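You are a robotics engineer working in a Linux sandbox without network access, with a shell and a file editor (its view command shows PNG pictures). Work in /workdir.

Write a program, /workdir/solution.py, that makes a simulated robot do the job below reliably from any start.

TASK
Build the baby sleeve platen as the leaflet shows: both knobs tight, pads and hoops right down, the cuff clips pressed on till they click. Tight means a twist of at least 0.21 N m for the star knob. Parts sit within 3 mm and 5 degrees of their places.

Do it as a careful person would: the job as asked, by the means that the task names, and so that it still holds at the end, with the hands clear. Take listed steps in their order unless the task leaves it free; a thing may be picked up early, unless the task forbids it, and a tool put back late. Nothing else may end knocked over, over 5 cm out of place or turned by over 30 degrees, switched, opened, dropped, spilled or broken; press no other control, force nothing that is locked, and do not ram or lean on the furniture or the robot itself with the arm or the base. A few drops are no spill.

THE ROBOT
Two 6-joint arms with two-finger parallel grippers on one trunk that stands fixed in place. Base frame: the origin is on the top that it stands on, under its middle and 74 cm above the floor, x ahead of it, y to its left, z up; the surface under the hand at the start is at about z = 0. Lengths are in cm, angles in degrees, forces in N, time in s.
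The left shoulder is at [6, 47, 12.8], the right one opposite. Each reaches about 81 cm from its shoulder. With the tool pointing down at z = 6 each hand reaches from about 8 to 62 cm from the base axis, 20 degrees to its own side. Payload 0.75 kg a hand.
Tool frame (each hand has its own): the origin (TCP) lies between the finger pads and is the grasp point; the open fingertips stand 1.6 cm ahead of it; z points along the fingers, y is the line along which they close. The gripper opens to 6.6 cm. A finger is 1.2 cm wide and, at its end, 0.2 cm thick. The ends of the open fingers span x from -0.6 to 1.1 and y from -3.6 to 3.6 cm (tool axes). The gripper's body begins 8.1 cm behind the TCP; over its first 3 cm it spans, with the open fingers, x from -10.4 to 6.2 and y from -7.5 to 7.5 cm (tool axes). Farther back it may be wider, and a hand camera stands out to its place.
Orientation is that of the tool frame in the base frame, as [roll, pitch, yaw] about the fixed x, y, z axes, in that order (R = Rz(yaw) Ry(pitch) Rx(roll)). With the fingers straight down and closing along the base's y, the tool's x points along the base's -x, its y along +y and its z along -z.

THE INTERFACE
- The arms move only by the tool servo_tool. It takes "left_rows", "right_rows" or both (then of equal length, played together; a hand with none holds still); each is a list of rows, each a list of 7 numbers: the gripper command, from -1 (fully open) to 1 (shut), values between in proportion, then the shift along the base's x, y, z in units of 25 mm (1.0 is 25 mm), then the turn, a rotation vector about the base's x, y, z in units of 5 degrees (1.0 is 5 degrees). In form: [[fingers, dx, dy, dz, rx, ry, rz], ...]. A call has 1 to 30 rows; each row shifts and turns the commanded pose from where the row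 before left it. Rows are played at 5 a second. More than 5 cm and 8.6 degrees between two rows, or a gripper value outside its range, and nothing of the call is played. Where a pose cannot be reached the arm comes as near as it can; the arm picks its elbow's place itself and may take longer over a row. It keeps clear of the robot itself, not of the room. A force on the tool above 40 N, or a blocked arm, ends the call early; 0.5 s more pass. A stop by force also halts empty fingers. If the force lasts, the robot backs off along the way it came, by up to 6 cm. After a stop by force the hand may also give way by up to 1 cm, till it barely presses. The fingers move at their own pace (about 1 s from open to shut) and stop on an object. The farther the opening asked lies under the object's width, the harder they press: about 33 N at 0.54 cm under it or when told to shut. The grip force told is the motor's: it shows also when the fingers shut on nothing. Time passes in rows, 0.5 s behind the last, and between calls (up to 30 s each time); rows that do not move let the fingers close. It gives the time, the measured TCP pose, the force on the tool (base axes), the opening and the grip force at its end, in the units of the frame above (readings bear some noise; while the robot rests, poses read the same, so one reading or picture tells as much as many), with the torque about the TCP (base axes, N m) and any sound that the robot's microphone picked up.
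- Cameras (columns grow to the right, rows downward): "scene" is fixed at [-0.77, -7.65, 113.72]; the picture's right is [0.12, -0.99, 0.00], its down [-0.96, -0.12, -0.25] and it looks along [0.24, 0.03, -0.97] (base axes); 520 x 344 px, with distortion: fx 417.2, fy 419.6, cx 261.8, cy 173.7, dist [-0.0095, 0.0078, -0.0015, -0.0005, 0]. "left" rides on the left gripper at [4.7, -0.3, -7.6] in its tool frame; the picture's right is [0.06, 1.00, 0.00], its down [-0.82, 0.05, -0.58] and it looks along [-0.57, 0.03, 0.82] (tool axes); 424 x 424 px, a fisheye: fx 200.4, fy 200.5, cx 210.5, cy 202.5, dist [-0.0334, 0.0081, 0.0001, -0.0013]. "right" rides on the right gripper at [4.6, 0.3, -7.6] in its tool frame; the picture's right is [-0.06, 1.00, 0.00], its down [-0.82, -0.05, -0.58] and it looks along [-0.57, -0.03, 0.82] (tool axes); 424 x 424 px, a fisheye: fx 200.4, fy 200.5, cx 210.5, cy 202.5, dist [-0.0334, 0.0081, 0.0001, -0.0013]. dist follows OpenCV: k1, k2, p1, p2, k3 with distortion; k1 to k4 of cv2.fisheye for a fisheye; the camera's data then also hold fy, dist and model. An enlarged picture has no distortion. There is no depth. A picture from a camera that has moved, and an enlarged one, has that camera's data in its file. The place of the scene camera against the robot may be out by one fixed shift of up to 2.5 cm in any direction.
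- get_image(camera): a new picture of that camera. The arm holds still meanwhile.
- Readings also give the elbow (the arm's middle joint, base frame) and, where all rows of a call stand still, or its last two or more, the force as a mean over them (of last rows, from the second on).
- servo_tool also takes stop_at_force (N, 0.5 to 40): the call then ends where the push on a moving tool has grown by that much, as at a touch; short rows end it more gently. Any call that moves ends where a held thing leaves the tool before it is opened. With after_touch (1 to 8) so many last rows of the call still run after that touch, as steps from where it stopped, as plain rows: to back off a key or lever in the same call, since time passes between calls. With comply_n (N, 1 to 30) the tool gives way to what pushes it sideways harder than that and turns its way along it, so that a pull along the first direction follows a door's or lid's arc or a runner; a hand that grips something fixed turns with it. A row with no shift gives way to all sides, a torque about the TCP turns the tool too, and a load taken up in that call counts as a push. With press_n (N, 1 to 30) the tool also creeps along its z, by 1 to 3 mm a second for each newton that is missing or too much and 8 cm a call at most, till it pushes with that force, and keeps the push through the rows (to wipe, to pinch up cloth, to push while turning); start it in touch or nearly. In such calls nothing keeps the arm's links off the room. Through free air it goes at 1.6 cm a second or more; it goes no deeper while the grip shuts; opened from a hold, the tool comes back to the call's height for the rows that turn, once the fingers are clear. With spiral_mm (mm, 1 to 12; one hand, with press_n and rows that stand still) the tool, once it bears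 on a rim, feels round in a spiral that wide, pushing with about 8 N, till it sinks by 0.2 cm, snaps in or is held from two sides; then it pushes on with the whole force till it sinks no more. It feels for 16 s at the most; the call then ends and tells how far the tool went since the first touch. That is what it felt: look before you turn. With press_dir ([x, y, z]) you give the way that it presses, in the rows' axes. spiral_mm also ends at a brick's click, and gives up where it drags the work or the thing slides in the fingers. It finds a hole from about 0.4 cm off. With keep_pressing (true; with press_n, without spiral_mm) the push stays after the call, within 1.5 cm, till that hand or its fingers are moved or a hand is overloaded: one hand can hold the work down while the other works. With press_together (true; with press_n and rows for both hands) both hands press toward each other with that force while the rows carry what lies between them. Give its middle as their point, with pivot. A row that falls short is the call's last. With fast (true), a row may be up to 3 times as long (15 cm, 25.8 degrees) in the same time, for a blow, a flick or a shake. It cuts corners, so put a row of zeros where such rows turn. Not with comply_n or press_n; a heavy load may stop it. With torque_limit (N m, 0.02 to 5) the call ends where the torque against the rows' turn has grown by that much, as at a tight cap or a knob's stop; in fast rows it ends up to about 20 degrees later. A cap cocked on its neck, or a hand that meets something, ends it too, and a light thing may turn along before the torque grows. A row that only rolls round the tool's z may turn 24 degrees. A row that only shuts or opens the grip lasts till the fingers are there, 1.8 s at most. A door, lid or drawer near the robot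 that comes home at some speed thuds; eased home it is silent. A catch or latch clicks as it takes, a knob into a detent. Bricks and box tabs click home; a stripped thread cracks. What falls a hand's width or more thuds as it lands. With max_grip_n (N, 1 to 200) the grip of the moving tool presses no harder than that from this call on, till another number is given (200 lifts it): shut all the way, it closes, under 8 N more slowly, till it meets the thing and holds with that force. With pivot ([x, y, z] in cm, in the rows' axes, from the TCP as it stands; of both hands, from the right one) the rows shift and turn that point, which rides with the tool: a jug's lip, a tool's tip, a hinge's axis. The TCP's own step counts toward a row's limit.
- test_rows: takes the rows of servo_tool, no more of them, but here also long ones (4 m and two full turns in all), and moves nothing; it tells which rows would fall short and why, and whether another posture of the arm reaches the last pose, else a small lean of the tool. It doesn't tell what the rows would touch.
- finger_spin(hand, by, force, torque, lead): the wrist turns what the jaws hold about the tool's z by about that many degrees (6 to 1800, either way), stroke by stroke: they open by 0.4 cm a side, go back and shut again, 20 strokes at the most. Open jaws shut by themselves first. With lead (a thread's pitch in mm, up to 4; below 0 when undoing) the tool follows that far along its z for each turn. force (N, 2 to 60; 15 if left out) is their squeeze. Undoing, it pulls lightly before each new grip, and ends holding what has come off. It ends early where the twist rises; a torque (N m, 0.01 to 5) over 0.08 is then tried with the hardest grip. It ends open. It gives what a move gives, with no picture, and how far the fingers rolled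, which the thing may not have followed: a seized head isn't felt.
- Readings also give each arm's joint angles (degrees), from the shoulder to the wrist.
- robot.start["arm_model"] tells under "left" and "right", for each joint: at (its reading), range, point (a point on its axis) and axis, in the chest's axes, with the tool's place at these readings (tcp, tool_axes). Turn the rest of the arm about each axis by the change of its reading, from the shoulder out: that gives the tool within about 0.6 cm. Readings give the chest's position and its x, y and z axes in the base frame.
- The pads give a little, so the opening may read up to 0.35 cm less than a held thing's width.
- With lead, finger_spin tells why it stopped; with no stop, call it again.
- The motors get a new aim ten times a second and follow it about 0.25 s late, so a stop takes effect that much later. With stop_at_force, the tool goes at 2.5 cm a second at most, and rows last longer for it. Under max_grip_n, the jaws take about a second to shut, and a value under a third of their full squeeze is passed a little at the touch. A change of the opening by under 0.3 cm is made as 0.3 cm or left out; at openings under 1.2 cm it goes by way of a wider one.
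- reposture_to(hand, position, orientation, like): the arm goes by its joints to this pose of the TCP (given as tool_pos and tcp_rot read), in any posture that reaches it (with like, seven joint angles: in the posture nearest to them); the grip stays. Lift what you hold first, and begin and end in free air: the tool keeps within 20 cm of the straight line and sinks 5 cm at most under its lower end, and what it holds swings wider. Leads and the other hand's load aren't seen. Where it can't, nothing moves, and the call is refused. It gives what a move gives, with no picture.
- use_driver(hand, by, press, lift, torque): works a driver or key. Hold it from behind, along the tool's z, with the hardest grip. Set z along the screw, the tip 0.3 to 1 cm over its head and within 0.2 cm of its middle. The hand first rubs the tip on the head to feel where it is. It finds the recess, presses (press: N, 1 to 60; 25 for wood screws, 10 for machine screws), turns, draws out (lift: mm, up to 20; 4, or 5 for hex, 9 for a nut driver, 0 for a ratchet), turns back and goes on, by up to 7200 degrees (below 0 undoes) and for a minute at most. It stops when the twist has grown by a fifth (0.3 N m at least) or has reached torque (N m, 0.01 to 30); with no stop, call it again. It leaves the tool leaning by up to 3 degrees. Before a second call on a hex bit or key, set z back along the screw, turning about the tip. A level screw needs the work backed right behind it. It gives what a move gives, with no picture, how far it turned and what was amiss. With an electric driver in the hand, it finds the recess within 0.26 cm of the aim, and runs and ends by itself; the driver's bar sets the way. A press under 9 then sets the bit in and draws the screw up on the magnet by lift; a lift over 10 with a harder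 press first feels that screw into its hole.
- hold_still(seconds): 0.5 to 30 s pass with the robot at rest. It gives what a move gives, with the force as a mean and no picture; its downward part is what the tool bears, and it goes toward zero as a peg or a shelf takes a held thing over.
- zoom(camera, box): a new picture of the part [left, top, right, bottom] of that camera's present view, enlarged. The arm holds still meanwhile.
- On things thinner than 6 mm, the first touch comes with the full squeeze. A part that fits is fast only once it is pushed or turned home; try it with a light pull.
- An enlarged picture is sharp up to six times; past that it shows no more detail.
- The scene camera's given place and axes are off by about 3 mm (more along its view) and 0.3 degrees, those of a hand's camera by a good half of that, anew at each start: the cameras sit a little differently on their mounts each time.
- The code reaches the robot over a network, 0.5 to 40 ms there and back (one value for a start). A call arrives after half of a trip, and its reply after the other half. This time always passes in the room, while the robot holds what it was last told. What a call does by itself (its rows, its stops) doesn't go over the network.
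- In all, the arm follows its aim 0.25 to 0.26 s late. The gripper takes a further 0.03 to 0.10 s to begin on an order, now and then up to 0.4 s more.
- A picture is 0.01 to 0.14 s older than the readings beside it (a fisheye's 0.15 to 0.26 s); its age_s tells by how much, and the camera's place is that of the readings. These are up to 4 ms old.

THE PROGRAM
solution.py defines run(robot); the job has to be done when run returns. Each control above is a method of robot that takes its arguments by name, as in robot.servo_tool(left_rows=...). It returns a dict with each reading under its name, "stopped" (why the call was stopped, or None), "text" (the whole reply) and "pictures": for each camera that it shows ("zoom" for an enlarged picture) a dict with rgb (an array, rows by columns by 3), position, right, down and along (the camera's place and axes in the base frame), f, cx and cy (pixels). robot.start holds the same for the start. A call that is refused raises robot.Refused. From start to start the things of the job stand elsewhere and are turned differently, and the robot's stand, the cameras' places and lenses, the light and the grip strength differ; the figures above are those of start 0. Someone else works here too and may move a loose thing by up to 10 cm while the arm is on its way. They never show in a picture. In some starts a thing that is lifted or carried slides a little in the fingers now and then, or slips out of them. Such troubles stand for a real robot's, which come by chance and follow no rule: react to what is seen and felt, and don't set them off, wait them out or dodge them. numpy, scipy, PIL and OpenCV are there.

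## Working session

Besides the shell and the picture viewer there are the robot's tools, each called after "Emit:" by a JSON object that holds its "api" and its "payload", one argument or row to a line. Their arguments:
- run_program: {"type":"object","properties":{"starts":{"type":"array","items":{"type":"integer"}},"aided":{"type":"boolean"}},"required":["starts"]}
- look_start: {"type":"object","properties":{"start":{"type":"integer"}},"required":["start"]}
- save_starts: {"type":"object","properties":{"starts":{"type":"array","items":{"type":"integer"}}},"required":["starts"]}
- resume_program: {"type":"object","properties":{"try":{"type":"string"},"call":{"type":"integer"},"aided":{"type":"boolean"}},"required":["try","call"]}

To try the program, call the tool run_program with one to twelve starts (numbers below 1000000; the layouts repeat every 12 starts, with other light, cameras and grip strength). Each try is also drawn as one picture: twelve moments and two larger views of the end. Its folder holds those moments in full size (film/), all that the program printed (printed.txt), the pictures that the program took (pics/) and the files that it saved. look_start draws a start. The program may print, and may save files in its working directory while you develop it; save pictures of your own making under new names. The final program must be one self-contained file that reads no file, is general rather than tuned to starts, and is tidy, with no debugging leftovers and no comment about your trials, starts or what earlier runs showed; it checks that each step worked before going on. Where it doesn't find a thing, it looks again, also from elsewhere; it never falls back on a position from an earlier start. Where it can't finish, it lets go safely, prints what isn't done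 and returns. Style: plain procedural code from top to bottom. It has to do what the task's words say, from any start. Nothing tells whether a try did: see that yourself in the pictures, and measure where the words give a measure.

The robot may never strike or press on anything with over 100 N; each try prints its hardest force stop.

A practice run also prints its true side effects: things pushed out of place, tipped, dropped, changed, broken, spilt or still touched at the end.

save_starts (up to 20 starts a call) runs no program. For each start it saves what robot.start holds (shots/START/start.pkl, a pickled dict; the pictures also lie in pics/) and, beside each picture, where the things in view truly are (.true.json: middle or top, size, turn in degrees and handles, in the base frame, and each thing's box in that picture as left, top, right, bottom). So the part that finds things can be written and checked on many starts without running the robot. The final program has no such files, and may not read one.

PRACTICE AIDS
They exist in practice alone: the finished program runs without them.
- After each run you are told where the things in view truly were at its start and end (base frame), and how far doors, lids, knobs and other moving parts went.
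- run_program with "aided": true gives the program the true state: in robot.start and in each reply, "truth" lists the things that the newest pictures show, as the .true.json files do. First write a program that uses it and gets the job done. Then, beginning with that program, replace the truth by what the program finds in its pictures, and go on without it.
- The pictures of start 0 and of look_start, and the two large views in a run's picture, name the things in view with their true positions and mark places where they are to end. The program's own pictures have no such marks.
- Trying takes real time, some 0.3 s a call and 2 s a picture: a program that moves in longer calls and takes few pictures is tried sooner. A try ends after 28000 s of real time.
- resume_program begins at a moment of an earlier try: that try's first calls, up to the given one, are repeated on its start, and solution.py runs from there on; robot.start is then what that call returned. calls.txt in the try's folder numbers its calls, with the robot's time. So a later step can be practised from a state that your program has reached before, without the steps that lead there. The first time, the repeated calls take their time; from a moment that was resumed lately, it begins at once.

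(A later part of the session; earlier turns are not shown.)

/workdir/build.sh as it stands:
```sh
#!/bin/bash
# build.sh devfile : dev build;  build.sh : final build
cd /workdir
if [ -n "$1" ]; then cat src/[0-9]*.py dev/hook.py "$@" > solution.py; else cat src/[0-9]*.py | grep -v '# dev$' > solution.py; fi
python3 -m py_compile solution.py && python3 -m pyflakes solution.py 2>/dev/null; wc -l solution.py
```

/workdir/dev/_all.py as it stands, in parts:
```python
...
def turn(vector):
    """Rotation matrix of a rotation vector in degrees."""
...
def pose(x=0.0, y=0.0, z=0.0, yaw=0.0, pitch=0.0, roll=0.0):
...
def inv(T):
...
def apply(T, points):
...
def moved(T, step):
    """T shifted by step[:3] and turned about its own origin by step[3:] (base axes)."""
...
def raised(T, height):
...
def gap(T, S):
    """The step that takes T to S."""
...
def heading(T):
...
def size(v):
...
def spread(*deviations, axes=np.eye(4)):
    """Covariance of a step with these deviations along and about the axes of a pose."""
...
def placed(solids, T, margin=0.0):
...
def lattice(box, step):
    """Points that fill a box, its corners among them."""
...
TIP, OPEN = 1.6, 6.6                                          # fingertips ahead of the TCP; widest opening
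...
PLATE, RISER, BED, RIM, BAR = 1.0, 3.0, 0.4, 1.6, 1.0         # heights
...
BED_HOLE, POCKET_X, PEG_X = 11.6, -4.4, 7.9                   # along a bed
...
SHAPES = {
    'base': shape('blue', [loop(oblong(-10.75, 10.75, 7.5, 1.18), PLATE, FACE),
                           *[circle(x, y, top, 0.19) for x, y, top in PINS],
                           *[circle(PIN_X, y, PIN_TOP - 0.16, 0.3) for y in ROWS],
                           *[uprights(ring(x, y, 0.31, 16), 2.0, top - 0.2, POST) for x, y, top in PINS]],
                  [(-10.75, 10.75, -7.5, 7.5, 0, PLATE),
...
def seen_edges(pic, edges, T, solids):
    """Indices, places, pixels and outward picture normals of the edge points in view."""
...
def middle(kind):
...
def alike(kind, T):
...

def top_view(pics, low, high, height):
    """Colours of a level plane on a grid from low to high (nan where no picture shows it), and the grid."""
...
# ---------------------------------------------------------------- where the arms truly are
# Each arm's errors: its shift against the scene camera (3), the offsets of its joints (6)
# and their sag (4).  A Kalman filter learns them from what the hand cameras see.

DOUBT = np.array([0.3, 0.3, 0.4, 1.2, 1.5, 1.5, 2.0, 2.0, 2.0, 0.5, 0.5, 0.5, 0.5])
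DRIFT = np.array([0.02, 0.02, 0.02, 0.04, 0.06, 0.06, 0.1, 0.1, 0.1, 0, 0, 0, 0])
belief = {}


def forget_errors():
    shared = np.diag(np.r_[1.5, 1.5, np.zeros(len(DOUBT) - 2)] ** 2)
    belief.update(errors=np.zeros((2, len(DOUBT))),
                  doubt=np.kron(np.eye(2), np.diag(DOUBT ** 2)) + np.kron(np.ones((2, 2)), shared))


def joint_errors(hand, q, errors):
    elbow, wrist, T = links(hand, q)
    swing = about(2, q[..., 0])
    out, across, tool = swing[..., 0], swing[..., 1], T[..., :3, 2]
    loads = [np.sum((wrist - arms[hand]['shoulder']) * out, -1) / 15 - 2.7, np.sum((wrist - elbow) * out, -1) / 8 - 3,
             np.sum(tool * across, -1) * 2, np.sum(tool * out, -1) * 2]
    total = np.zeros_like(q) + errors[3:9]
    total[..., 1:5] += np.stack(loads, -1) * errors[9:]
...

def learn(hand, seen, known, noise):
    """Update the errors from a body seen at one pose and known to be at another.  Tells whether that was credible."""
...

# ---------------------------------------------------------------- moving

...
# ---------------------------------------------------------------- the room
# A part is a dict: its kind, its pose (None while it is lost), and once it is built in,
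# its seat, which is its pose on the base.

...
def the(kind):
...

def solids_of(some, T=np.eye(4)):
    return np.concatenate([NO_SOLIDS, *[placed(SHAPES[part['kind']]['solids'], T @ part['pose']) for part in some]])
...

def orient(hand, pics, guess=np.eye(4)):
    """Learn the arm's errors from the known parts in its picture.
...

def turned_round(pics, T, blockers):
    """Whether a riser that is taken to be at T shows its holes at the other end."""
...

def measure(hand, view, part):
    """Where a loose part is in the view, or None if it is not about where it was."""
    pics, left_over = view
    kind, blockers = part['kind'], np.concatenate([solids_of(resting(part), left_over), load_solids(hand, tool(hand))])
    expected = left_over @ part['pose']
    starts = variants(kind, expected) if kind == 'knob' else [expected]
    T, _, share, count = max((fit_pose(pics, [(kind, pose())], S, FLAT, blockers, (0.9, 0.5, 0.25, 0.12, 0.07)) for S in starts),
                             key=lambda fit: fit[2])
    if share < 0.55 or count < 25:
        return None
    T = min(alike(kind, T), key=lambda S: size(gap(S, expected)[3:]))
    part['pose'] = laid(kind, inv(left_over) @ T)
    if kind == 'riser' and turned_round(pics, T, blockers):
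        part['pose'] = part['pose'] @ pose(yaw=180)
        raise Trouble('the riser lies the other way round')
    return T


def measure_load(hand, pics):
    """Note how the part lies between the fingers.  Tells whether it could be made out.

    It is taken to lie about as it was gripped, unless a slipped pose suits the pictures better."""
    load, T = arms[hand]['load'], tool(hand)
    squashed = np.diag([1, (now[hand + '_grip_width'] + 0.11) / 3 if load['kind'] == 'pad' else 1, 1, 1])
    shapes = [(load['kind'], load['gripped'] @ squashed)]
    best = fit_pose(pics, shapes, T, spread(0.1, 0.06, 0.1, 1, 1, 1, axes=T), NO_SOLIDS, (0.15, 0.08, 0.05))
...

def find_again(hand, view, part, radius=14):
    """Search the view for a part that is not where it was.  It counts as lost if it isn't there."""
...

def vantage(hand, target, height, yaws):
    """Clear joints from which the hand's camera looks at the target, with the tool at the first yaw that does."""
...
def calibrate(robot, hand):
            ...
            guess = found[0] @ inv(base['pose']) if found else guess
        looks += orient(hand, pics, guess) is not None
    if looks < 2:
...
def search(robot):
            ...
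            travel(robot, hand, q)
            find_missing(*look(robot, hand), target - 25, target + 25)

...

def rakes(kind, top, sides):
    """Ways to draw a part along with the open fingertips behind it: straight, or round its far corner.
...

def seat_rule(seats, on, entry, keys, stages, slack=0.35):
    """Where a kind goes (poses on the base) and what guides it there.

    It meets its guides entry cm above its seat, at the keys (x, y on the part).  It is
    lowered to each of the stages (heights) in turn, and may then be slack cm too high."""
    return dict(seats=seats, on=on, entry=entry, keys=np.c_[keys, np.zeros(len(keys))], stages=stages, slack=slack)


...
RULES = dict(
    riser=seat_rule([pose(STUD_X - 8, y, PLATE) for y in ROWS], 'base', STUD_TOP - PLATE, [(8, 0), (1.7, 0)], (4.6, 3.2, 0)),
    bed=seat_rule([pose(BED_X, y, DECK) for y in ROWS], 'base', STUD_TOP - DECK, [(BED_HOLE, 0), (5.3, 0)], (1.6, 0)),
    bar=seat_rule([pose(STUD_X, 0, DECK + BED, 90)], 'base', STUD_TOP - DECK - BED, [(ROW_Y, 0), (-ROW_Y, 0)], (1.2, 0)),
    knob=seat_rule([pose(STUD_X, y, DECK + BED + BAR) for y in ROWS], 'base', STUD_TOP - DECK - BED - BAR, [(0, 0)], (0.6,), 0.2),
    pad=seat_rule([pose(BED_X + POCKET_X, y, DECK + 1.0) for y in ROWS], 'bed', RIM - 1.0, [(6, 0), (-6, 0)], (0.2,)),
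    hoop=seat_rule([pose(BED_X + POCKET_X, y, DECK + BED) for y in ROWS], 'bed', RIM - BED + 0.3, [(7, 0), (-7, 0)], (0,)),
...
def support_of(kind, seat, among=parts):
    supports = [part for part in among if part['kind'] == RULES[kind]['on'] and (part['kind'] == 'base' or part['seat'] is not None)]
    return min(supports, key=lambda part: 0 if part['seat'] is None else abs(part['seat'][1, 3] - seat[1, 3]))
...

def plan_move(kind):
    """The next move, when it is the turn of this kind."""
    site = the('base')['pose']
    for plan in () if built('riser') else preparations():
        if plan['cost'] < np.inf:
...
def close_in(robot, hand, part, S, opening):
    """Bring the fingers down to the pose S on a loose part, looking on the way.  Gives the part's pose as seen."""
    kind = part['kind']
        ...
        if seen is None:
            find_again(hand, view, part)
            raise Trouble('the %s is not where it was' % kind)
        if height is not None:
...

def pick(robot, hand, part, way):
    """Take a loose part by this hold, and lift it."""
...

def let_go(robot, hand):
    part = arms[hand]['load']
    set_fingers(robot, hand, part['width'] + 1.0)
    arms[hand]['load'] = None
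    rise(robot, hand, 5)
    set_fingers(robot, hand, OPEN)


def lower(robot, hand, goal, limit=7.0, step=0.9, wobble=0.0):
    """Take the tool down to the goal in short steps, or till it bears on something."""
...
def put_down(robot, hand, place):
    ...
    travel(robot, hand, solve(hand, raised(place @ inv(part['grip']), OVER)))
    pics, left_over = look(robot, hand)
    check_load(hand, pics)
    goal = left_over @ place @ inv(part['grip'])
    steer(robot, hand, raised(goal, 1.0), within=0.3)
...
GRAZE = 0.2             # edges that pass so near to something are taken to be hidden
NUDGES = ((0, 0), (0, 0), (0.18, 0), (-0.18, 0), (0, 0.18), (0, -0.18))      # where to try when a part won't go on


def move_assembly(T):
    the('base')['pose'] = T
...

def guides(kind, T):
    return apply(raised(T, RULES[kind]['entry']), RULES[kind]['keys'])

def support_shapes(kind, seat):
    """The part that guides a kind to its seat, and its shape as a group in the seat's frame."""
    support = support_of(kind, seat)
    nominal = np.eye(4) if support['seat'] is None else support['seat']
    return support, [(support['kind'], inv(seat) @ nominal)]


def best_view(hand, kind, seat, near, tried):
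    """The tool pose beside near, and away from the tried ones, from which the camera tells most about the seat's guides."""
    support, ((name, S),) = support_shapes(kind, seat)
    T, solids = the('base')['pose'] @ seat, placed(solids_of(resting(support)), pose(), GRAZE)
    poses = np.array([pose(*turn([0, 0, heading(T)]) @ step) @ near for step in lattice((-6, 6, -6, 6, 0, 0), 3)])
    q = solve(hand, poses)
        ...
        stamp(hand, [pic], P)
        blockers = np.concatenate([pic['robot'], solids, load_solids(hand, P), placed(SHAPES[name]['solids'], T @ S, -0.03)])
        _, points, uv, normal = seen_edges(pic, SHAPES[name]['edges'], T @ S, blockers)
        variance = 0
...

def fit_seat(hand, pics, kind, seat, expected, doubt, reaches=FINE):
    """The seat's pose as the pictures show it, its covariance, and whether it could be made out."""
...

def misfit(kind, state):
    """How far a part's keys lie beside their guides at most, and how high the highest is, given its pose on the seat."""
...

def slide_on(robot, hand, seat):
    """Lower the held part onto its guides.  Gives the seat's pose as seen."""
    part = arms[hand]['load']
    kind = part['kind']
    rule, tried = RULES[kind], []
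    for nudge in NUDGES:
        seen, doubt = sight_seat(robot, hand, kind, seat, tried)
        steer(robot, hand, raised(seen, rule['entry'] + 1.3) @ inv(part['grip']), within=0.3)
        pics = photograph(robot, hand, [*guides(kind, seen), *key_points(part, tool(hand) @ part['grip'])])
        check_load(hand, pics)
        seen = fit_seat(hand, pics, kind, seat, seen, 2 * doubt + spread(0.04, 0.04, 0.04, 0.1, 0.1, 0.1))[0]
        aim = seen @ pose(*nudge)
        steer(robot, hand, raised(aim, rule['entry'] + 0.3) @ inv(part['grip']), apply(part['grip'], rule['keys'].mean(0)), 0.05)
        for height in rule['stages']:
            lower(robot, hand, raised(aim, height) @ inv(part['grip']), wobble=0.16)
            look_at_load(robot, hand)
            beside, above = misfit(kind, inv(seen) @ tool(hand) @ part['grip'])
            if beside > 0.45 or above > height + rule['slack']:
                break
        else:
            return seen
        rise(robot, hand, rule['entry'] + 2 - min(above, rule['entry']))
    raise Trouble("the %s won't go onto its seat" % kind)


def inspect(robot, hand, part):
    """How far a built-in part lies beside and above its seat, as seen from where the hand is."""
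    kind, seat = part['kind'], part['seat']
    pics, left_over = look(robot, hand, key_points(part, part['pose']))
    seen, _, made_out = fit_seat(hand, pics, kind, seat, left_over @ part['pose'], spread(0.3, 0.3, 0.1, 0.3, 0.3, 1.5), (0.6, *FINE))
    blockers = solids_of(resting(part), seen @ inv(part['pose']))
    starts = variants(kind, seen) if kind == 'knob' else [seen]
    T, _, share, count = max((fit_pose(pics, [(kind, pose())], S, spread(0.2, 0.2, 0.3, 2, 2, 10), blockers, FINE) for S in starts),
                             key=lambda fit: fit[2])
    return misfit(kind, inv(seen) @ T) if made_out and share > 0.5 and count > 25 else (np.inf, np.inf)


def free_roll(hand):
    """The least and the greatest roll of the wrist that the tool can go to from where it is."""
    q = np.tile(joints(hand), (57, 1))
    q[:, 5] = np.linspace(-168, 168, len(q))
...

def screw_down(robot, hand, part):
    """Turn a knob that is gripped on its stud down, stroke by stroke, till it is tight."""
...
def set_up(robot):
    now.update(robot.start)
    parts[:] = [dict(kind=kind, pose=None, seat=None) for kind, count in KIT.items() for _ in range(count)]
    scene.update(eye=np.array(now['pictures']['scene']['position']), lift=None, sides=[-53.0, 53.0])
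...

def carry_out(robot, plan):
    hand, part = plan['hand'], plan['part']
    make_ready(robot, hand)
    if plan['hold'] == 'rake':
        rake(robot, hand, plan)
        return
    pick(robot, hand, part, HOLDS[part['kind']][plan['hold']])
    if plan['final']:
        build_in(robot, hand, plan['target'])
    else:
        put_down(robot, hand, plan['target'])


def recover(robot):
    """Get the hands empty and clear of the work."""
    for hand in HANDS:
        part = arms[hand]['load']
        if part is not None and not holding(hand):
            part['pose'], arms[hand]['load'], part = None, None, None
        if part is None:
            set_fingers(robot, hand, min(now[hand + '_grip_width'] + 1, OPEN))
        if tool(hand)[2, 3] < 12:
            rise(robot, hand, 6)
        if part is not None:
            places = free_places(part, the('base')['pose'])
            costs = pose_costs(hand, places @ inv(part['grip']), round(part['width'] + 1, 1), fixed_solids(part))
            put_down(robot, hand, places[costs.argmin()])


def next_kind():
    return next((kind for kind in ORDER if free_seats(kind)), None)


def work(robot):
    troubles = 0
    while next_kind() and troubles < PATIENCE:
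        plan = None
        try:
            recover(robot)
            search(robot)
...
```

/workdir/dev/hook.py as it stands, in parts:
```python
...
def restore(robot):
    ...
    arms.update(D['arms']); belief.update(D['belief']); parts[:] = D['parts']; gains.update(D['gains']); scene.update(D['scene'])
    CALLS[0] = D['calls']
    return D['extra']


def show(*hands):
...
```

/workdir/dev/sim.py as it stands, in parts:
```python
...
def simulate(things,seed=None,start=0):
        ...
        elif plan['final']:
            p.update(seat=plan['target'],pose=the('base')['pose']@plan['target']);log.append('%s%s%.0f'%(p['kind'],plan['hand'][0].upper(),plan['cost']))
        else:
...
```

View /workdir/m.png

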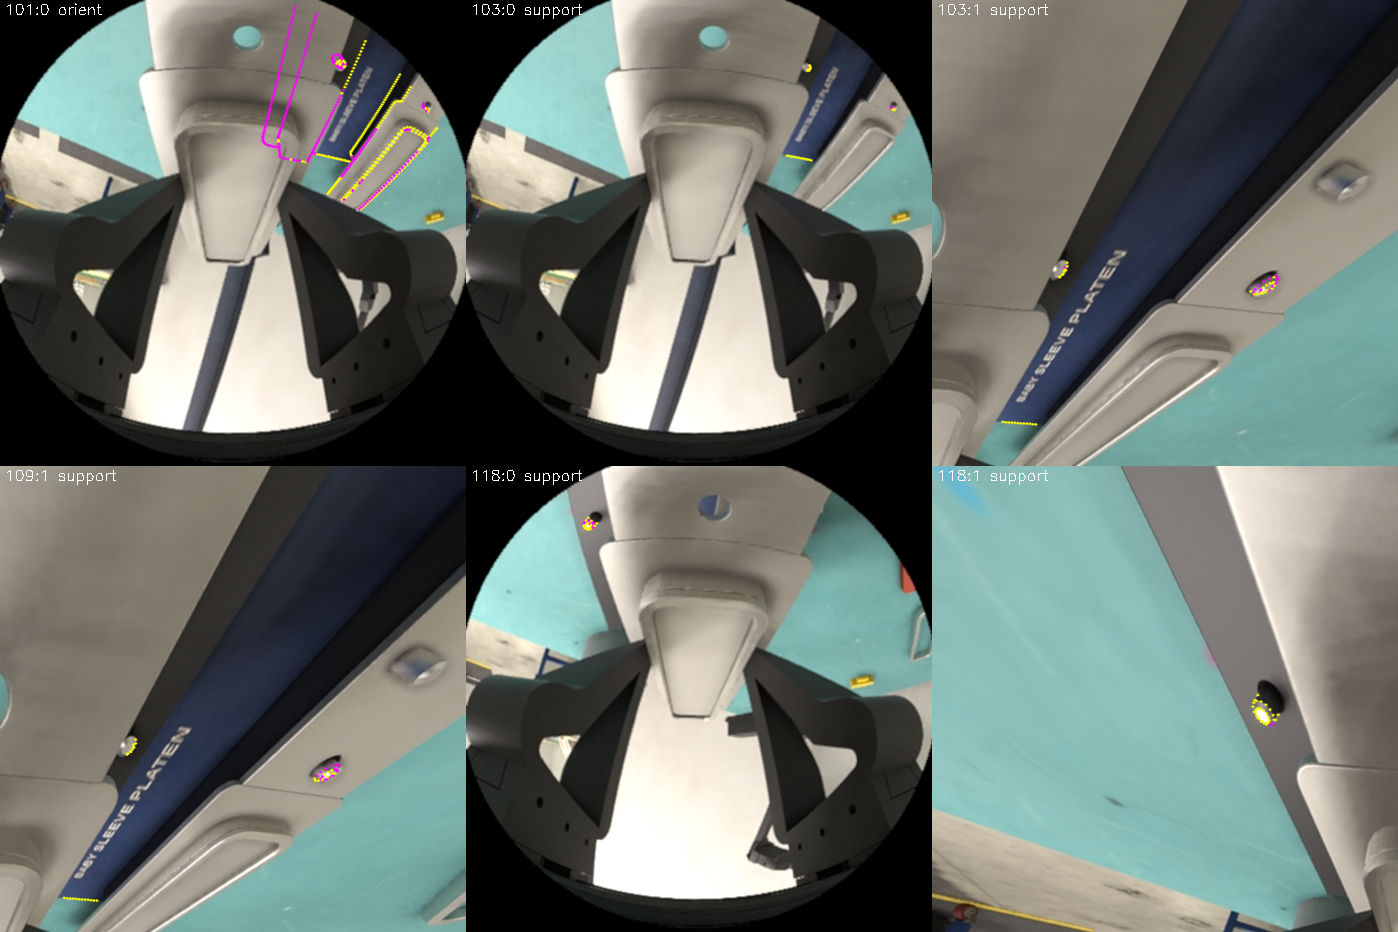

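```bash
cd /workdir; python3 - <<'EOF'
exec(open('dev/ed.py').read())
# ---- filter
cut('30','# Each arm\'s errors:','def joint_errors','''# Each arm's errors: its shift against the scene camera (3), the offsets of its joints (6)
# and their sag (4).  A Kalman filter learns them from what the hand cameras see, along
# with how far the platen has been pushed (x, y, yaw).

DOUBT = np.array([0.3, 0.3, 0.4, 1.2, 1.5, 1.5, 2.0, 2.0, 2.0, 0.5, 0.5, 0.5, 0.5])
DRIFT = np.array([0.02, 0.02, 0.02, 0.04, 0.06, 0.06, 0.1, 0.1, 0.1, 0, 0, 0, 0])
belief = {}


def forget_errors():
    shared = np.diag(np.r_[1.5, 1.5, np.zeros(len(DOUBT) - 2)] ** 2)
    doubt = np.kron(np.eye(2), np.diag(DOUBT ** 2)) + np.kron(np.ones((2, 2)), shared)
    belief.update(errors=np.zeros((2, len(DOUBT))), doubt=np.pad(doubt, (0, 3)))


def unsettle(reach):
    """Note that the platen may have been pushed by about so many cm."""
    belief['doubt'][-3:, -3:] += np.diag([reach, reach, 4 * reach]) ** 2


''')
cut('30','def learn(','# ---------------------------------------------------------------- moving','''def learn(hand, seen, known, noise, is_platen):
    """Update the errors from a body seen at one pose and known to be at another.

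    Gives the step by which the platen seems to have been pushed, or None if the sight isn't credible."""
    q, index, n = joints(hand), HANDS.index(hand), len(DOUBT)
    in_tool = inv(tool(hand)) @ seen
    slope = np.zeros((6, 2, n))
    slope[:, index] = np.array([gap(seen, where(hand, q, e)[2] @ in_tool) for e in 0.01 * np.eye(n)]).T / 0.01
    level = np.eye(6)[:, [0, 1, 5]]
    slope = np.c_[slope.reshape(6, -1), -level * is_platen]
    drift = np.diag(np.r_[np.kron(np.eye(2)[index], DRIFT ** 2), 0, 0, 0])
    doubt = belief['doubt'] + drift / 2
    miss, weight = gap(seen, known), np.linalg.inv(slope @ doubt @ slope.T + noise)
    print('    surprise', round(miss @ weight @ miss, 1))  # dev
    if miss @ weight @ miss > 36:
        belief['doubt'] = doubt + 6 * drift
        unsettle(0.3 * is_platen)
        return None
    gain = doubt @ slope.T @ weight
    step = gain @ miss
    belief.update(errors=belief['errors'] + step[:-3].reshape(2, n), doubt=doubt - gain @ slope @ doubt)
    return level @ step[-3:]


''')
# ---- world
sub('40','''# A part is a dict: its kind, its pose (None while it is lost), and once it is built in,
# its seat, which is its pose on the base.''','''# A part is a dict: its kind, its pose (None while it is lost), and once it is built in,
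# its seat, which is its pose on the base, and whether it has been seen to be home.''')
sub('40','''def solids_of(some''','''def in_platen(part):
    return part['kind'] == 'base' or part['seat'] is not None


def move_platen(T):
    for part in filter(in_platen, parts):
        part['pose'] = T if T is None or part['seat'] is None else T @ part['seat']


def group_of(some, origin):
    return [(part['kind'], inv(origin) @ part['pose']) for part in some]


def solids_of(some''')
# ---- vision
sub('20','''def top_view(''','''def settled(kind, T):
    """The pose of a part that is seen at T: on the table, unless it clearly lies on something."""
    S = laid(kind, T)
    return S if abs(apply(T, middle(kind)) - apply(S, middle(kind)))[2] < 0.45 and size(gap(S, T)[3:]) < 5 else T


def top_view(''')
# ---- look
cut('50','def orient(','def turned_round(','''def recognise(hand, pics, some, origin, guess):
    """Fit known parts in the hand's picture as one body, and learn the arm's errors from them.

    Gives the pose of their origin in the tool frame, or None."""
    T, is_platen, group = tool(hand), any(map(in_platen, some)), group_of(some, origin)
    blockers = np.concatenate([load_solids(hand, T), solids_of(resting(*some), guess)])
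    reaches = (0.7, 0.35, 0.15) if arms[hand]['calibrated'] else (1.2, 0.6, 0.3, 0.15)
    seen, doubt, share, count = fit_pose(pics[:1], group, guess @ origin, spread(0.7, 0.7, 0.7, 2, 2, 2), blockers, reaches)
    print('  orient', 'platen' if is_platen else 'loose', gap(seen, origin).round(2), round(share, 2), count, 'sd', np.sqrt(np.diag(doubt)).round(2))  # dev
    record('orient', hand, pics[:1], [(group, seen)], blockers)  # dev
    if share < 0.5 or count < 40:
        return None
    pushed = learn(hand, seen, origin, 2 * doubt + spread(0.12, 0.12, 0.1, 0.3, 0.3, 0.35), is_platen)
    if pushed is None:
        return None
    move_platen(moved(the('base')['pose'], pushed))
    stamp(hand, pics, tool(hand))
    return inv(T) @ seen


def orient(hand, pics, guess=np.eye(4)):
    """A view: a hand's pictures, the base's pose as they show it (or None), and the motion
    that takes the known poses of the loose parts to where they show them."""
    base = recognise(hand, pics, list(filter(in_platen, resting())), the('base')['pose'], guess)
    origin = pose(*apply(tool(hand), (0, 0, 3))[:2])
    near = [part for part in resting() if not in_platen(part) and part['kind'] != 'leaflet'
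            and size(part['pose'][:2, 3] - origin[:2, 3]) < 22 + tool(hand)[2, 3] / 2]
    seen = recognise(hand, pics, near, origin, np.eye(4))
    return dict(pics=pics, base=None if base is None else tool(hand) @ base,
                left_over=np.eye(4) if seen is None else tool(hand) @ seen @ inv(origin))


def look(robot, hand, points=()):
    return orient(hand, photograph(robot, hand, points))


''')
cut('50','def measure(hand','def measure_load(','''def measure(hand, view, part):
    """Where a part is in the view, or None if it is not about where it was."""
    kind, pics, left_over = part['kind'], view['pics'], view['left_over']
    if in_platen(part) and view['base'] is not None:
        left_over = view['base'] @ inv(the('base')['pose'])
    blockers = np.concatenate([solids_of(resting(part), left_over), load_solids(hand, tool(hand))])
    expected = left_over @ part['pose']
    doubt = FLAT if abs(part['pose'][2, 3]) < 1 else spread(0.3, 0.3, 0.4, 3, 3, 10)
    starts = variants(kind, expected) if kind == 'knob' else [expected]
    T, _, share, count = max((fit_pose(pics, [(kind, pose())], S, doubt, blockers, (0.9, 0.5, 0.25, 0.12, 0.07)) for S in starts),
                             key=lambda fit: fit[2])
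    print('  measure', kind, gap(expected, T).round(2), round(share, 2), count)  # dev
    record('measure', hand, pics, [([(kind, pose())], T)], blockers)  # dev
    if share < 0.55 or count < 25:
        return None
    T = min(alike(kind, T), key=lambda S: size(gap(S, expected)[3:]))
    if not in_platen(part):
        part['pose'] = settled(kind, inv(left_over) @ T)
        if kind == 'riser' and turned_round(pics, T, blockers):
            part['pose'] = part['pose'] @ pose(yaw=180)
            raise Trouble('the riser lies the other way round')
    return T


''')
cut('50','def find_again(','def vantage(','''def find_again(view, part):
    """Search the view for a loose part that is not where it was.  It counts as lost if it isn't there."""
    centre, left_over = apply(part['pose'], middle(part['kind']))[:2], view['left_over']
    found = find(view['pics'], part['kind'], centre - 14, centre + 14, solids_of(resting(part), left_over), 1, FLAT)
    part['pose'] = laid(part['kind'], inv(left_over) @ found[0]) if found else None


''')
sub('50',"looks += orient(hand, pics, guess) is not None","looks += orient(hand, pics, guess)['base'] is not None")
sub('50',"            find_missing(*look(robot, hand), target - 25, target + 25)","            view = look(robot, hand)\n            find_missing(view['pics'], view['left_over'], target - 25, target + 25)")
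sub('50','''                part['pose'] = laid(kind, inv(left_over) @ T)
''','''                part['pose'] = laid(kind, inv(left_over) @ T)
                unsettle(0.1 * (kind == 'base'))
''')
# ---- plan
sub('60',"if part['kind'] == RULES[kind]['on'] and (part['kind'] == 'base' or part['seat'] is not None)]","if part['kind'] == RULES[kind]['on'] and in_platen(part)]")
sub('60','''def rakes(kind''','''def pushes(x, top, gape):
    """Ways to press a built-in part down with the fingertips so far apart."""
    return [dict(hold(0, (x, 0, top), yaw, pitch, (pitch / 15) ** 2), gape=gape)
            for yaw in range(0, 360, 180 if gape else 45) for pitch in (0, 15, -15, 30, -30)]


FASTENINGS = dict(riser=pushes(5, RISER, 0), bed=pushes(8.4, BED, 0), bar=pushes(0, BAR, 0), pad=pushes(0, 0.9, 1.2),
                  hoop=pushes(0, 1.3, 4.9), **{kind: [way for way in HOLDS[kind] if way['builds']] for kind in ('knob', 'clip')})


def rakes(kind''')
sub('60','''def plan_move(kind):
    """The next move, when it is the turn of this kind."""
    site = the('base')['pose']
''','''def plan_fastening(part):
    """The best way to press or screw a built-in part home."""
    kind, site = part['kind'], the('base')['pose']
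    beneath = [p for p in resting() if in_platen(p) and (p['seat'] is None or abs(p['seat'][1, 3] - part['seat'][1, 3]) < 6)]
    return cheapest(dict(cost=pose_costs(hand, (site @ part['seat'] @ way['pose'])[None], way['gape'], fixed_solids(*beneath), solids_of(beneath))[0]
                         + way['cost'] + setbacks.get((kind, hand, ('fasten', k)), 0), part=part, hand=hand, hold=('fasten', k), way=way)
                    for hand in HANDS for k, way in enumerate(FASTENINGS[kind]))


def plan_move(kind):
    """The next move, when it is the turn of this kind."""
    site = the('base')['pose']
    for part in built(kind):
        if not part['home']:
            return plan_fastening(part)
''')
sub('60',"[(0, 0)], (0.6,), 0.2),","[(0, 0)], (0.55,), 0.3),")
# ---- act
sub('70','''            find_again(hand, view, part)
''','''            if not in_platen(part):
                find_again(view, part)
''')
sub('70','"""Bring the fingers down to the pose S on a loose part,','"""Bring the fingers down to the pose S on a part,')
cut('70','def pick(robot','def let_go(','''def grasp(robot, hand, part, way, seen):
    """Shut the fingers on a part that is seen between them.  They centre it and square it up."""
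    x, _, z, _, pitch, _ = gap(np.eye(4), inv(tool(hand)) @ seen @ way['pose'])
    grip = pose(x, 0, z, pitch=pitch) @ inv(way['pose'])
    part.update(grip=grip, gripped=grip, width=way['width'])
    width = set_fingers(robot, hand, 0)
    print('  width', width, now[hand + '_finger_force'])  # dev
    if abs(width - way['width']) > 0.5:
        raise Trouble('the fingers missed the %s' % part['kind'])


def pick(robot, hand, part, way):
    """Take a loose part by this hold, and lift it."""
    grasp(robot, hand, part, way, close_in(robot, hand, part, way['pose'], way['gape']))
    arms[hand]['load'] = part
    rise(robot, hand, OVER)
    look_at_load(robot, hand)


''')
cut('70','def let_go(','def lower(','''def let_go(robot, hand):
    """Open the fingers a little, and lift them clear."""
    set_fingers(robot, hand, now[hand + '_grip_width'] + 1.0)
    arms[hand]['load'] = None
    rise(robot, hand, 5)
    set_fingers(robot, hand, OPEN)


''')
sub('70','''    pics, left_over = look(robot, hand)
    check_load(hand, pics)
    goal = left_over @ place @ inv(part['grip'])''','''    view = look(robot, hand)
    check_load(hand, view['pics'])
    goal = view['left_over'] @ place @ inv(part['grip'])''')
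cut('70','def move_assembly(','def guides(','')
cut('70','def support_shapes(','def best_view(','')
sub('70','''    support, ((name, S),) = support_shapes(kind, seat)
    T, solids = the('base')['pose'] @ seat, placed(solids_of(resting(support)), pose(), GRAZE)
    poses = np.array([pose(*turn([0, 0, heading(T)]) @ step) @ near for step in lattice((-6, 6, -6, 6, 0, 0), 3)])''','''    support = support_of(kind, seat)
    shape, T, solids = SHAPES[support['kind']], the('base')['pose'] @ seat, placed(solids_of(resting(support)), pose(), GRAZE)
    poses = np.array([pose(*turn([0, 0, heading(T)]) @ step) @ near for step in lattice((-6, 6, -6, 6, 0, 3), 3)])''')
sub('70','''placed(SHAPES[name]['solids'], T @ S, -0.03)])
        _, points, uv, normal = seen_edges(pic, SHAPES[name]['edges'], T @ S, blockers)''','''placed(shape['solids'], support['pose'], -0.03)])
        _, points, uv, normal = seen_edges(pic, shape['edges'], support['pose'], blockers)''')
cut('70','def fit_seat(','def misfit(','''def fit_seat(hand, pics, some, seat, expected, doubt, reaches):
    """A seat's pose as these parts of the platen show it in the pictures, and its covariance; as expected if they don't."""
    known = the('base')['pose'] @ seat
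    blockers = np.concatenate([placed(solids_of(resting(*some)), expected @ inv(known), GRAZE), load_solids(hand, tool(hand))])
    seen, found, share, count = fit_pose(pics, group_of(some, known), expected, doubt, blockers, reaches)
    record('support', hand, pics, [(group_of(some, known), seen)], blockers)  # dev
    print('  support', len(some), gap(expected, seen).round(2), round(share, 2), count, np.sqrt(np.diag(found)).round(2))  # dev
    return (seen, found) if share > 0.5 and count > 25 else (expected, doubt)


def seat_in_view(hand, view, kind, seat, *but):
    """A seat's pose in a view that shows the platen, and its covariance: by the whole platen, then by the seat's guides."""
    seen, doubt = fit_seat(hand, view['pics'], list(filter(in_platen, resting(*but))), seat, view['base'] @ seat,
                           spread(0.2, 0.2, 0.15, 0.5, 0.5, 0.8), FINE[:3])
    play = spread(0.06, 0.15 if RULES[kind]['on'] == 'bed' else 0.06, 0.04, 0.2, 0.2, 0.5, axes=seen)
    return fit_seat(hand, view['pics'], [support_of(kind, seat)], seat, seen, doubt + play, FINE if RULES[kind]['on'] == 'bed' else FINE[1:])


def sight_seat(robot, hand, kind, seat, tried):
    """Look at a seat from where it shows best.  Gives its pose as seen, and the covariance."""
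    base, part = the('base'), arms[hand]['load']
    for _ in range(3):
        near = raised(base['pose'] @ seat, RULES[kind]['entry'] + 3.5) @ inv(part['grip'])
        tried.append(best_view(hand, kind, seat, near, tried))
        travel(robot, hand, solve(hand, tried[-1]))
        view = look(robot, hand, [*guides(kind, base['pose'] @ seat), *key_points(part, tool(hand) @ part['grip'])])
        check_load(hand, view['pics'])
        if view['base'] is not None:
            return seat_in_view(hand, view, kind, seat)
    raise Trouble("can't make out the seat of the %s" % kind)


def sight_again(robot, hand, seat, seen, doubt):
    """Look at the held part and its seat once more, after a short move.  Gives the seat's pose and covariance."""
    part = arms[hand]['load']
    pics = photograph(robot, hand, [*guides(part['kind'], seen), *key_points(part, tool(hand) @ part['grip'])])
    check_load(hand, pics)
    return fit_seat(hand, pics, [support_of(part['kind'], seat)], seat, seen, doubt + spread(0.04, 0.04, 0.04, 0.1, 0.1, 0.1), FINE[1:])


''')
cut('70','def slide_on(','def free_roll(','''def slide_on(robot, hand, seat):
    """Lower the held part onto its guides."""
    part = arms[hand]['load']
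    kind = part['kind']
    rule, tried = RULES[kind], []
    for nudge in NUDGES:
        seen, doubt = sight_seat(robot, hand, kind, seat, tried)
        steer(robot, hand, raised(seen, rule['entry'] + 1.3) @ inv(part['grip']), within=0.3)
        seen, doubt = sight_again(robot, hand, seat, seen, 2 * doubt)
        aim, lead = seen @ pose(*nudge), apply(part['grip'], rule['lead'])
        steer(robot, hand, raised(aim, rule['entry'] + 0.3) @ inv(part['grip']), lead, 0.1)
        drive(robot, hand, [trimmed(hand, raised(aim, rule['entry'] - 0.3) @ inv(part['grip']), lead)], 0.15, touch=3.5)
        print('    entered', (apply(tool(hand), lead) - apply(raised(aim, rule['entry']), rule['lead'])).round(2), now[hand + '_wrist_force'])  # dev
        unsettle(0.1)
        for height in rule['stages']:
            lower(robot, hand, raised(aim, height) @ inv(part['grip']), wobble=0.16)
            seen, doubt = sight_again(robot, hand, seat, seen, doubt)
            beside, above = misfit(kind, inv(seen) @ tool(hand) @ part['grip'])
            if beside > 0.45 or above > height + rule['slack']:
                break
        else:
            return
        rise(robot, hand, rule['entry'] + 2 - min(above, rule['entry']))
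    raise Trouble("the %s won't go onto its seat" % kind)


def inspect(robot, hand, part):
    """Look at a built-in part from where the hand is.  Tells whether it is right down; if it is off its guides, it counts as loose."""
    kind, seat = part['kind'], part['seat']
    view = look(robot, hand, key_points(part, part['pose']))
    T = measure(hand, view, part)
    if T is None or view['base'] is None:
        return False
    beside, above = misfit(kind, inv(seat_in_view(hand, view, kind, seat, part)[0]) @ T)
    if beside > 0.4 or above > RULES[kind]['entry'] + 0.3:
        part.update(seat=None, pose=the('base')['pose'] @ inv(view['base']) @ T)
    return beside < 0.25 and above < 0.2


''')
cut('70','def screw_down(',None,'''def tighten(robot, hand):
    """Turn a knob that has begun to bind on in small steps.  Tells whether it got tight."""
    twists = [0]
    while len(twists) < 25 and joints(hand)[5] < 171:
        roll(robot, hand, 0.9, 1, rest=2)
        twists.append(now[hand + '_ft_torque'][2])
        if np.mean(twists[-2:]) > TWIST:
            break
    print('  twists', twists)  # dev
    return np.mean(sorted(twists)[-3:]) > TWIST - 0.06


def screw_down(robot, hand, part):
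    """Turn a knob that is gripped on its stud down, stroke by stroke, till it is tight."""
    way = HOLDS['knob'][0]
    for _ in range(30):
        least, greatest = free_roll(hand)
        stopped = roll(robot, hand, max(greatest - joints(hand)[5], 0), 5, torque_limit=0.25)
        print('  stroke', joints(hand)[5].round(), tool(hand)[:3, 3].round(2), now[hand + '_wrist_force'], now[hand + '_ft_torque'], bool(stopped))  # dev
        unsettle(0.15)
        if stopped and tighten(robot, hand):
            return
        knob = tool(hand) @ part['grip']
        set_fingers(robot, hand, 4.2)
        roll(robot, hand, -72 * ((joints(hand)[5] - least - 20) // 72), 15)
        knob = min(alike('knob', knob), key=lambda S: size(gap(S @ way['pose'], tool(hand))[3:]))
        pics = photograph(robot, hand, [apply(knob, middle('knob'))])
        seen, _, share, count = fit_pose(pics, [('knob', pose())], knob, spread(0.2, 0.2, 0.1, 1, 1, 10), NO_SOLIDS, FINE)
        record('knob', hand, pics, [([('knob', pose())], seen)])  # dev
        print('  knob', gap(knob, seen).round(2), round(share, 2), count, seen[:3, 3].round(2))  # dev
        if share < 0.5:
            raise Trouble("can't make out the knob on its stud")
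        steer(robot, hand, pose(*seen[:3, 3], heading(seen)) @ way['pose'], within=0.1)
        grasp(robot, hand, part, way, seen)
    raise Trouble("the knob won't get tight")


def drive_home(robot, hand, part):
    """Screw or press home a built-in part that the fingers hold or bear on; then let go, and look at it."""
    kind, fast = part['kind'], True
    unsettle(0.15)
    if kind == 'knob':
        screw_down(robot, hand, part)
    else:
        fast = press(robot, hand, PRESSES.get(kind, 8)) or kind != 'clip'
    let_go(robot, hand)
    part['home'] = inspect(robot, hand, part) and fast


def build_in(robot, hand, seat):
    """Put the held part on its seat.  Pads and hoops are pressed down in a step of their own."""
    part = arms[hand]['load']
    slide_on(robot, hand, seat)
    part.update(seat=seat, pose=the('base')['pose'] @ seat, home=False)
    checkpoint(part['kind'] + ' on', hand=hand)  # dev
    if part['kind'] in ('knob', 'clip'):
        drive_home(robot, hand, part)
    else:
        let_go(robot, hand)
        part['home'] = inspect(robot, hand, part) and part['kind'] not in PRESSES


def fasten(robot, hand, part, way):
    """Go to a built-in part that isn't home yet, and drive it home."""
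    if way['width']:
        grasp(robot, hand, part, way, close_in(robot, hand, part, way['pose'], way['gape']))
    else:
        seen = close_in(robot, hand, part, pose(z=0.4) @ way['pose'], way['gape'])
        lower(robot, hand, raised(seen @ way['pose'], -0.2), step=0.3)
    drive_home(robot, hand, part)
''')
sub('70','''NUDGES =''','''PRESSES = dict(pad=12, hoop=15, clip=25)        # N
TWIST = 0.38            # N m as read, with the wrist's own friction in it
NUDGES =''')
sub('60','''def seat_rule(seats, on, entry, keys, stages, slack=0.35):
    """Where a kind goes (poses on the base) and what guides it there.

    It meets its guides entry cm above its seat, at the keys (x, y on the part).  It is
    lowered to each of the stages (heights) in turn, and may then be slack cm too high."""
    return dict(seats=seats, on=on, entry=entry, keys=np.c_[keys, np.zeros(len(keys))], stages=stages, slack=slack)
''','''def seat_rule(seats, on, entry, keys, stages, slack=0.5, lead=0.0):
    """Where a kind goes (poses on the base) and what guides it there.

    Its guides take it at the keys (x, y on the part); it first meets them entry cm above
    its seat, lead cm along its length.  It is lowered to each of the stages (heights) in
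    turn, and may then be slack cm too high."""
    return dict(seats=seats, on=on, entry=entry, keys=np.c_[keys, np.zeros(len(keys))], stages=stages, slack=slack, lead=(lead, 0, 0))
''')
sub('60',"(4.6, 3.2, 0)),","(4.5, 3.1, 0), lead=8),")
sub('60',"(1.6, 0)),","(1.5, 0), lead=BED_HOLE),")
sub('60',"[(6, 0), (-6, 0)], (0.2,)),","[(6, 0), (-6, 0)], (0.2,), 0.3),")
sub('80',"dict(kind=kind, pose=None, seat=None)","dict(kind=kind, pose=None, seat=None, home=False)")
cut('80','def carry_out(','def work(','''def carry_out(robot, plan):
    hand, part = plan['hand'], plan['part']
    print('PLAN', part['kind'], hand, plan['hold'], plan.get('final'), plan.get('target', pose())[:3, 3].round(1), round(plan['cost'], 1))  # dev
    make_ready(robot, hand)
    if 'rake' in plan:
        rake(robot, hand, plan)
    elif 'way' in plan:
        fasten(robot, hand, part, plan['way'])
    else:
        pick(robot, hand, part, HOLDS[part['kind']][plan['hold']])
        checkpoint(part['kind'] + ' held', hand=hand, target=plan['target'])  # dev
        if plan['final']:
            build_in(robot, hand, plan['target'])
        else:
            put_down(robot, hand, plan['target'])


def recover(robot):
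    """Get the hands empty and clear of the work."""
    for hand in HANDS:
        part = arms[hand]['load']
        if part is not None and not in_platen(part) and not holding(hand):
            part['pose'] = None
        if part is None or in_platen(part) or part['pose'] is None:
            if part is not None or tool(hand)[2, 3] < 12:
                let_go(robot, hand)
            continue
        if tool(hand)[2, 3] < 14:
            rise(robot, hand, 6)
        places = free_places(part, the('base')['pose'])
        costs = pose_costs(hand, places @ inv(part['grip']), round(part['width'] + 1, 1), fixed_solids(part))
        put_down(robot, hand, places[costs.argmin()])


def next_kind():
    return next((kind for kind in ORDER if free_seats(kind) or not all(part['home'] for part in built(kind))), None)


''')
s=open('dev/hook.py').read()
s=s.replace("    CALLS[0] = D['calls']\n","    CALLS[0] = D['calls']\n    if len(belief['doubt']) == 26: belief['doubt'] = np.pad(belief['doubt'], (0, 3)); unsettle(.5)\n    for p in parts: p.setdefault('home', True)\n")
open('dev/hook.py','w').write(s)
s=open('dev/sim.py').read()
s=s.replace("p.update(seat=plan['target'],","p.update(home=True,seat=plan['target'],")
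open('dev/sim.py','w').write(s)
EOF
python3 dev/mark.py 027 31
cat > dev/e16.py <<'EOF'

PATIENCE = 4
def run(robot):
    robot = Counted(robot)
    extra = restore(robot)
    try:
        hand = extra['hand']; part = arms[hand]['load']
        for k in range(25):
            roll(robot, hand, 2, 2.1, rest=2)
            print(joints(hand)[5].round(1), end=''); show(hand)
            if now[hand + '_ft_torque'][2] > .55: break
        part.update(seat=RULES['knob']['seats'][1], home=True); move_platen(the('base')['pose'])
        let_go(robot, hand)
        inspect(robot, hand, part)
        work(robot)
    finally:
        save()
EOF
./build.sh dev/state.py dev/e16.py
```

```text
('tight', 903)
2166 solution.py
```

Emit:
{"api": "resume_program", "payload": {
  "try": "027_start1",
  "call": 903
}}

```text
start 1: the program ran to its end; ended at 2326 s after 1519 calls; force stops 1, the hardest at 55 N; side effects: bp bed1 is still touched; bp pad1 is still touched; picture: runs/028_start1/film.png
truly, at the start (base frame, cm): platen base middle [20.4, 7.0, 3.2], turned 40.0 degrees; bed riser middle [30.4, 33.6, 1.5], turned -103.0 degrees; sleeve bed middle [11.1, 29.4, 0.8], turned 175.0 degrees; bed pad middle [39.2, 15.0, 0.5], turned -90.0 degrees; small hoop middle [43.1, 33.4, 0.7], turned -129.0 degrees; bed riser middle [28.2, -17.7, 1.5], turned -66.0 degrees; sleeve bed middle [11.4, -26.4, 0.8], turned 122.0 degrees; bed pad middle [37.0, -3.4, 0.5], turned -91.0 degrees; small hoop middle [41.3, -23.0, 0.7], turned 93.0 degrees; bridge bar middle [45.5, 0.8, 0.5], turned 163.0 degrees; cuff clip middle [21.4, 50.2, 0.8], turned 50.0 degrees; star knob middle [42.4, 47.5, 1.2], turned -125.0 degrees; cuff clip middle [28.1, -34.9, 0.8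], turned 79.0 degrees; leaflet middle [63.1, 10.3, 13.3], turned -90.0 degrees
truly, at the end (base frame, cm): platen base middle [20.2, 7.4, 3.2], turned 42.0 degrees; bed riser middle [17.5, 10.9, 2.5], turned 42.0 degrees; sleeve bed middle [20.7, 1.9, 4.8], turned 41.0 degrees; bed pad middle [17.3, -1.0, 5.7], turned -139.0 degrees; small hoop middle [43.1, 33.4, 0.7], turned -129.0 degrees; bed riser middle [23.3, 4.2, 2.5], turned 42.0 degrees; sleeve bed middle [14.8, 8.4, 5.1], turned 43.0 degrees; bed pad middle [17.3, -0.8, 7.7], turned 41.0 degrees; small hoop middle [41.3, -23.0, 0.7], turned 93.0 degrees; bridge bar middle [26.4, 13.0, 4.9], turned -138.0 degrees; cuff clip middle [21.4, 50.2, 0.8], turned 50.0 degrees; cuff clip middle [28.1, -34.9, 0.8], turned 79.0 degrees; star knob middle [29.4, 9.5, 6.6], turned -118.0 degrees
648 t=2297 cpu=48]
  load pad [ 0.04 -0.02 -0.1  -0.54 -1.31  0.18] 1.0 256 
    [rec 649 t=2297 cpu=49]
    [rec 650 t=2297 cpu=49]
  support 8 [-0.04  0.06 -0.04  0.06 -0.18 -0.17] 0.53 439 [0.02 0.01 0.03 0.21 0.06 0.06]
    [rec 651 t=2297 cpu=49]
  support 1 [-0.01  0.04  0.1   0.04 -0.08 -0.36] 0.84 256 [0.02 0.01 0.02 0.25 0.15 0.07]
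    steered [-0.08 -0.03  0.1 ] [-0.1 -0.2 -0.3]
  load pad [ 0.07 -0.02 -0.08 -0.4  -1.61  0.29] 0.99 219 
    [rec 652 t=2300 cpu=49]
    [rec 653 t=2300 cpu=49]
  support 1 [-0.05  0.03 -0.01  0.03 -0.01  0.06] 0.33 99 [0.03 0.02 0.03 0.28 0.19 0.06]
    steered [ 0.02 -0.11  0.25] [-0.1  0.3  0.2]
    entered [ 0.05 -0.22  0.52] [-2.0, 6.4, 19.3]
    lower [ 0.09 -0.3   0.93 -0.98 -0.16  0.32] [1.1, 5.4, 22.8] None
  load pad [ 0.06 -0.02 -0.09 -0.52 -0.89  0.21] 0.95 208 
    [rec 654 t=2309 cpu=49]
    [rec 655 t=2309 cpu=49]
  support 1 [ 0.09  0.03  0.11 -0.39  0.71  0.69] 0.94 266 [0.01 0.01 0.01 0.15 0.13 0.03]
  state [[0.25, 0.42, 1.08], [0.26, 0.49, 0.99]] [ 0.9 -0.4 -0.4]
  view (array([ 3.9, -4.6]), np.float64(0.08))
  travel left [ -66.   33.   65.  -21.   75. -107.] ways 1 room -0.0 -0.6
  orient platen [-0.04  0.07 -0.1   0.47 -0.4   0.19] 0.64 274 sd [0.02 0.02 0.02 0.27 0.13 0.09]
    [rec 656 t=2312 cpu=49]
    surprise 2.8
  orient loose [-0.2  -0.03  0.46 -0.5   2.08  0.16] 0.43 63 sd [0.07 0.05 0.09 0.97 1.03 0.73]
    [rec 657 t=2312 cpu=49]
  load pad [ 0.04 -0.02 -0.18 -0.4  -1.2   0.26] 0.91 233 
    [rec 658 t=2312 cpu=49]
    [rec 659 t=2312 cpu=50]
  support 8 [-0.03  0.04 -0.02  0.22 -0.02  0.13] 0.67 563 [0.01 0.01 0.01 0.12 0.06 0.04]
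    [rec 660 t=2312 cpu=50]
  support 1 [ 0.01  0.01  0.   -0.01  0.14  0.02] 0.89 354 [0.01 0.01 0.01 0.17 0.14 0.04]
    steered [-0.11  0.02 -0.05] [-0.  -0.  -0.2]
  load pad [ 0.08 -0.02 -0.09 -0.48 -1.38  0.3 ] 0.99 216 
    [rec 661 t=2316 cpu=50]
    [rec 662 t=2316 cpu=50]
  support 1 [ 0.05  0.05 -0.    0.29 -0.03  0.09] 0.91 298 [0.01 0.01 0.01 0.15 0.13 0.02]
    steered [ 0.   -0.06  0.14] [-0.2  0.1  0. ]
    entered [ 0.01 -0.14  0.42] [-2.0, 4.6, 13.3]
    lower [ 0.01 -0.17  0.82 -0.7   0.14  0.05] [-0.9, 2.7, 13.6] None
  load pad [ 0.1  -0.01 -0.09 -0.5  -1.96  0.36] 0.98 211 SLIPPED
    [rec 663 t=2324 cpu=50]
    [rec 664 t=2324 cpu=50]
  support 1 [-0.06  0.05 -0.02  0.22  0.12 -0.01] 0.91 311 [0.01 0.01 0.01 0.11 0.1  0.02]
  state [[0.11, 0.01, 1.05], [0.11, 0.01, 1.04]] [ 0.7 -0.   0. ]
Trying again: the pad won't go onto its seat
```

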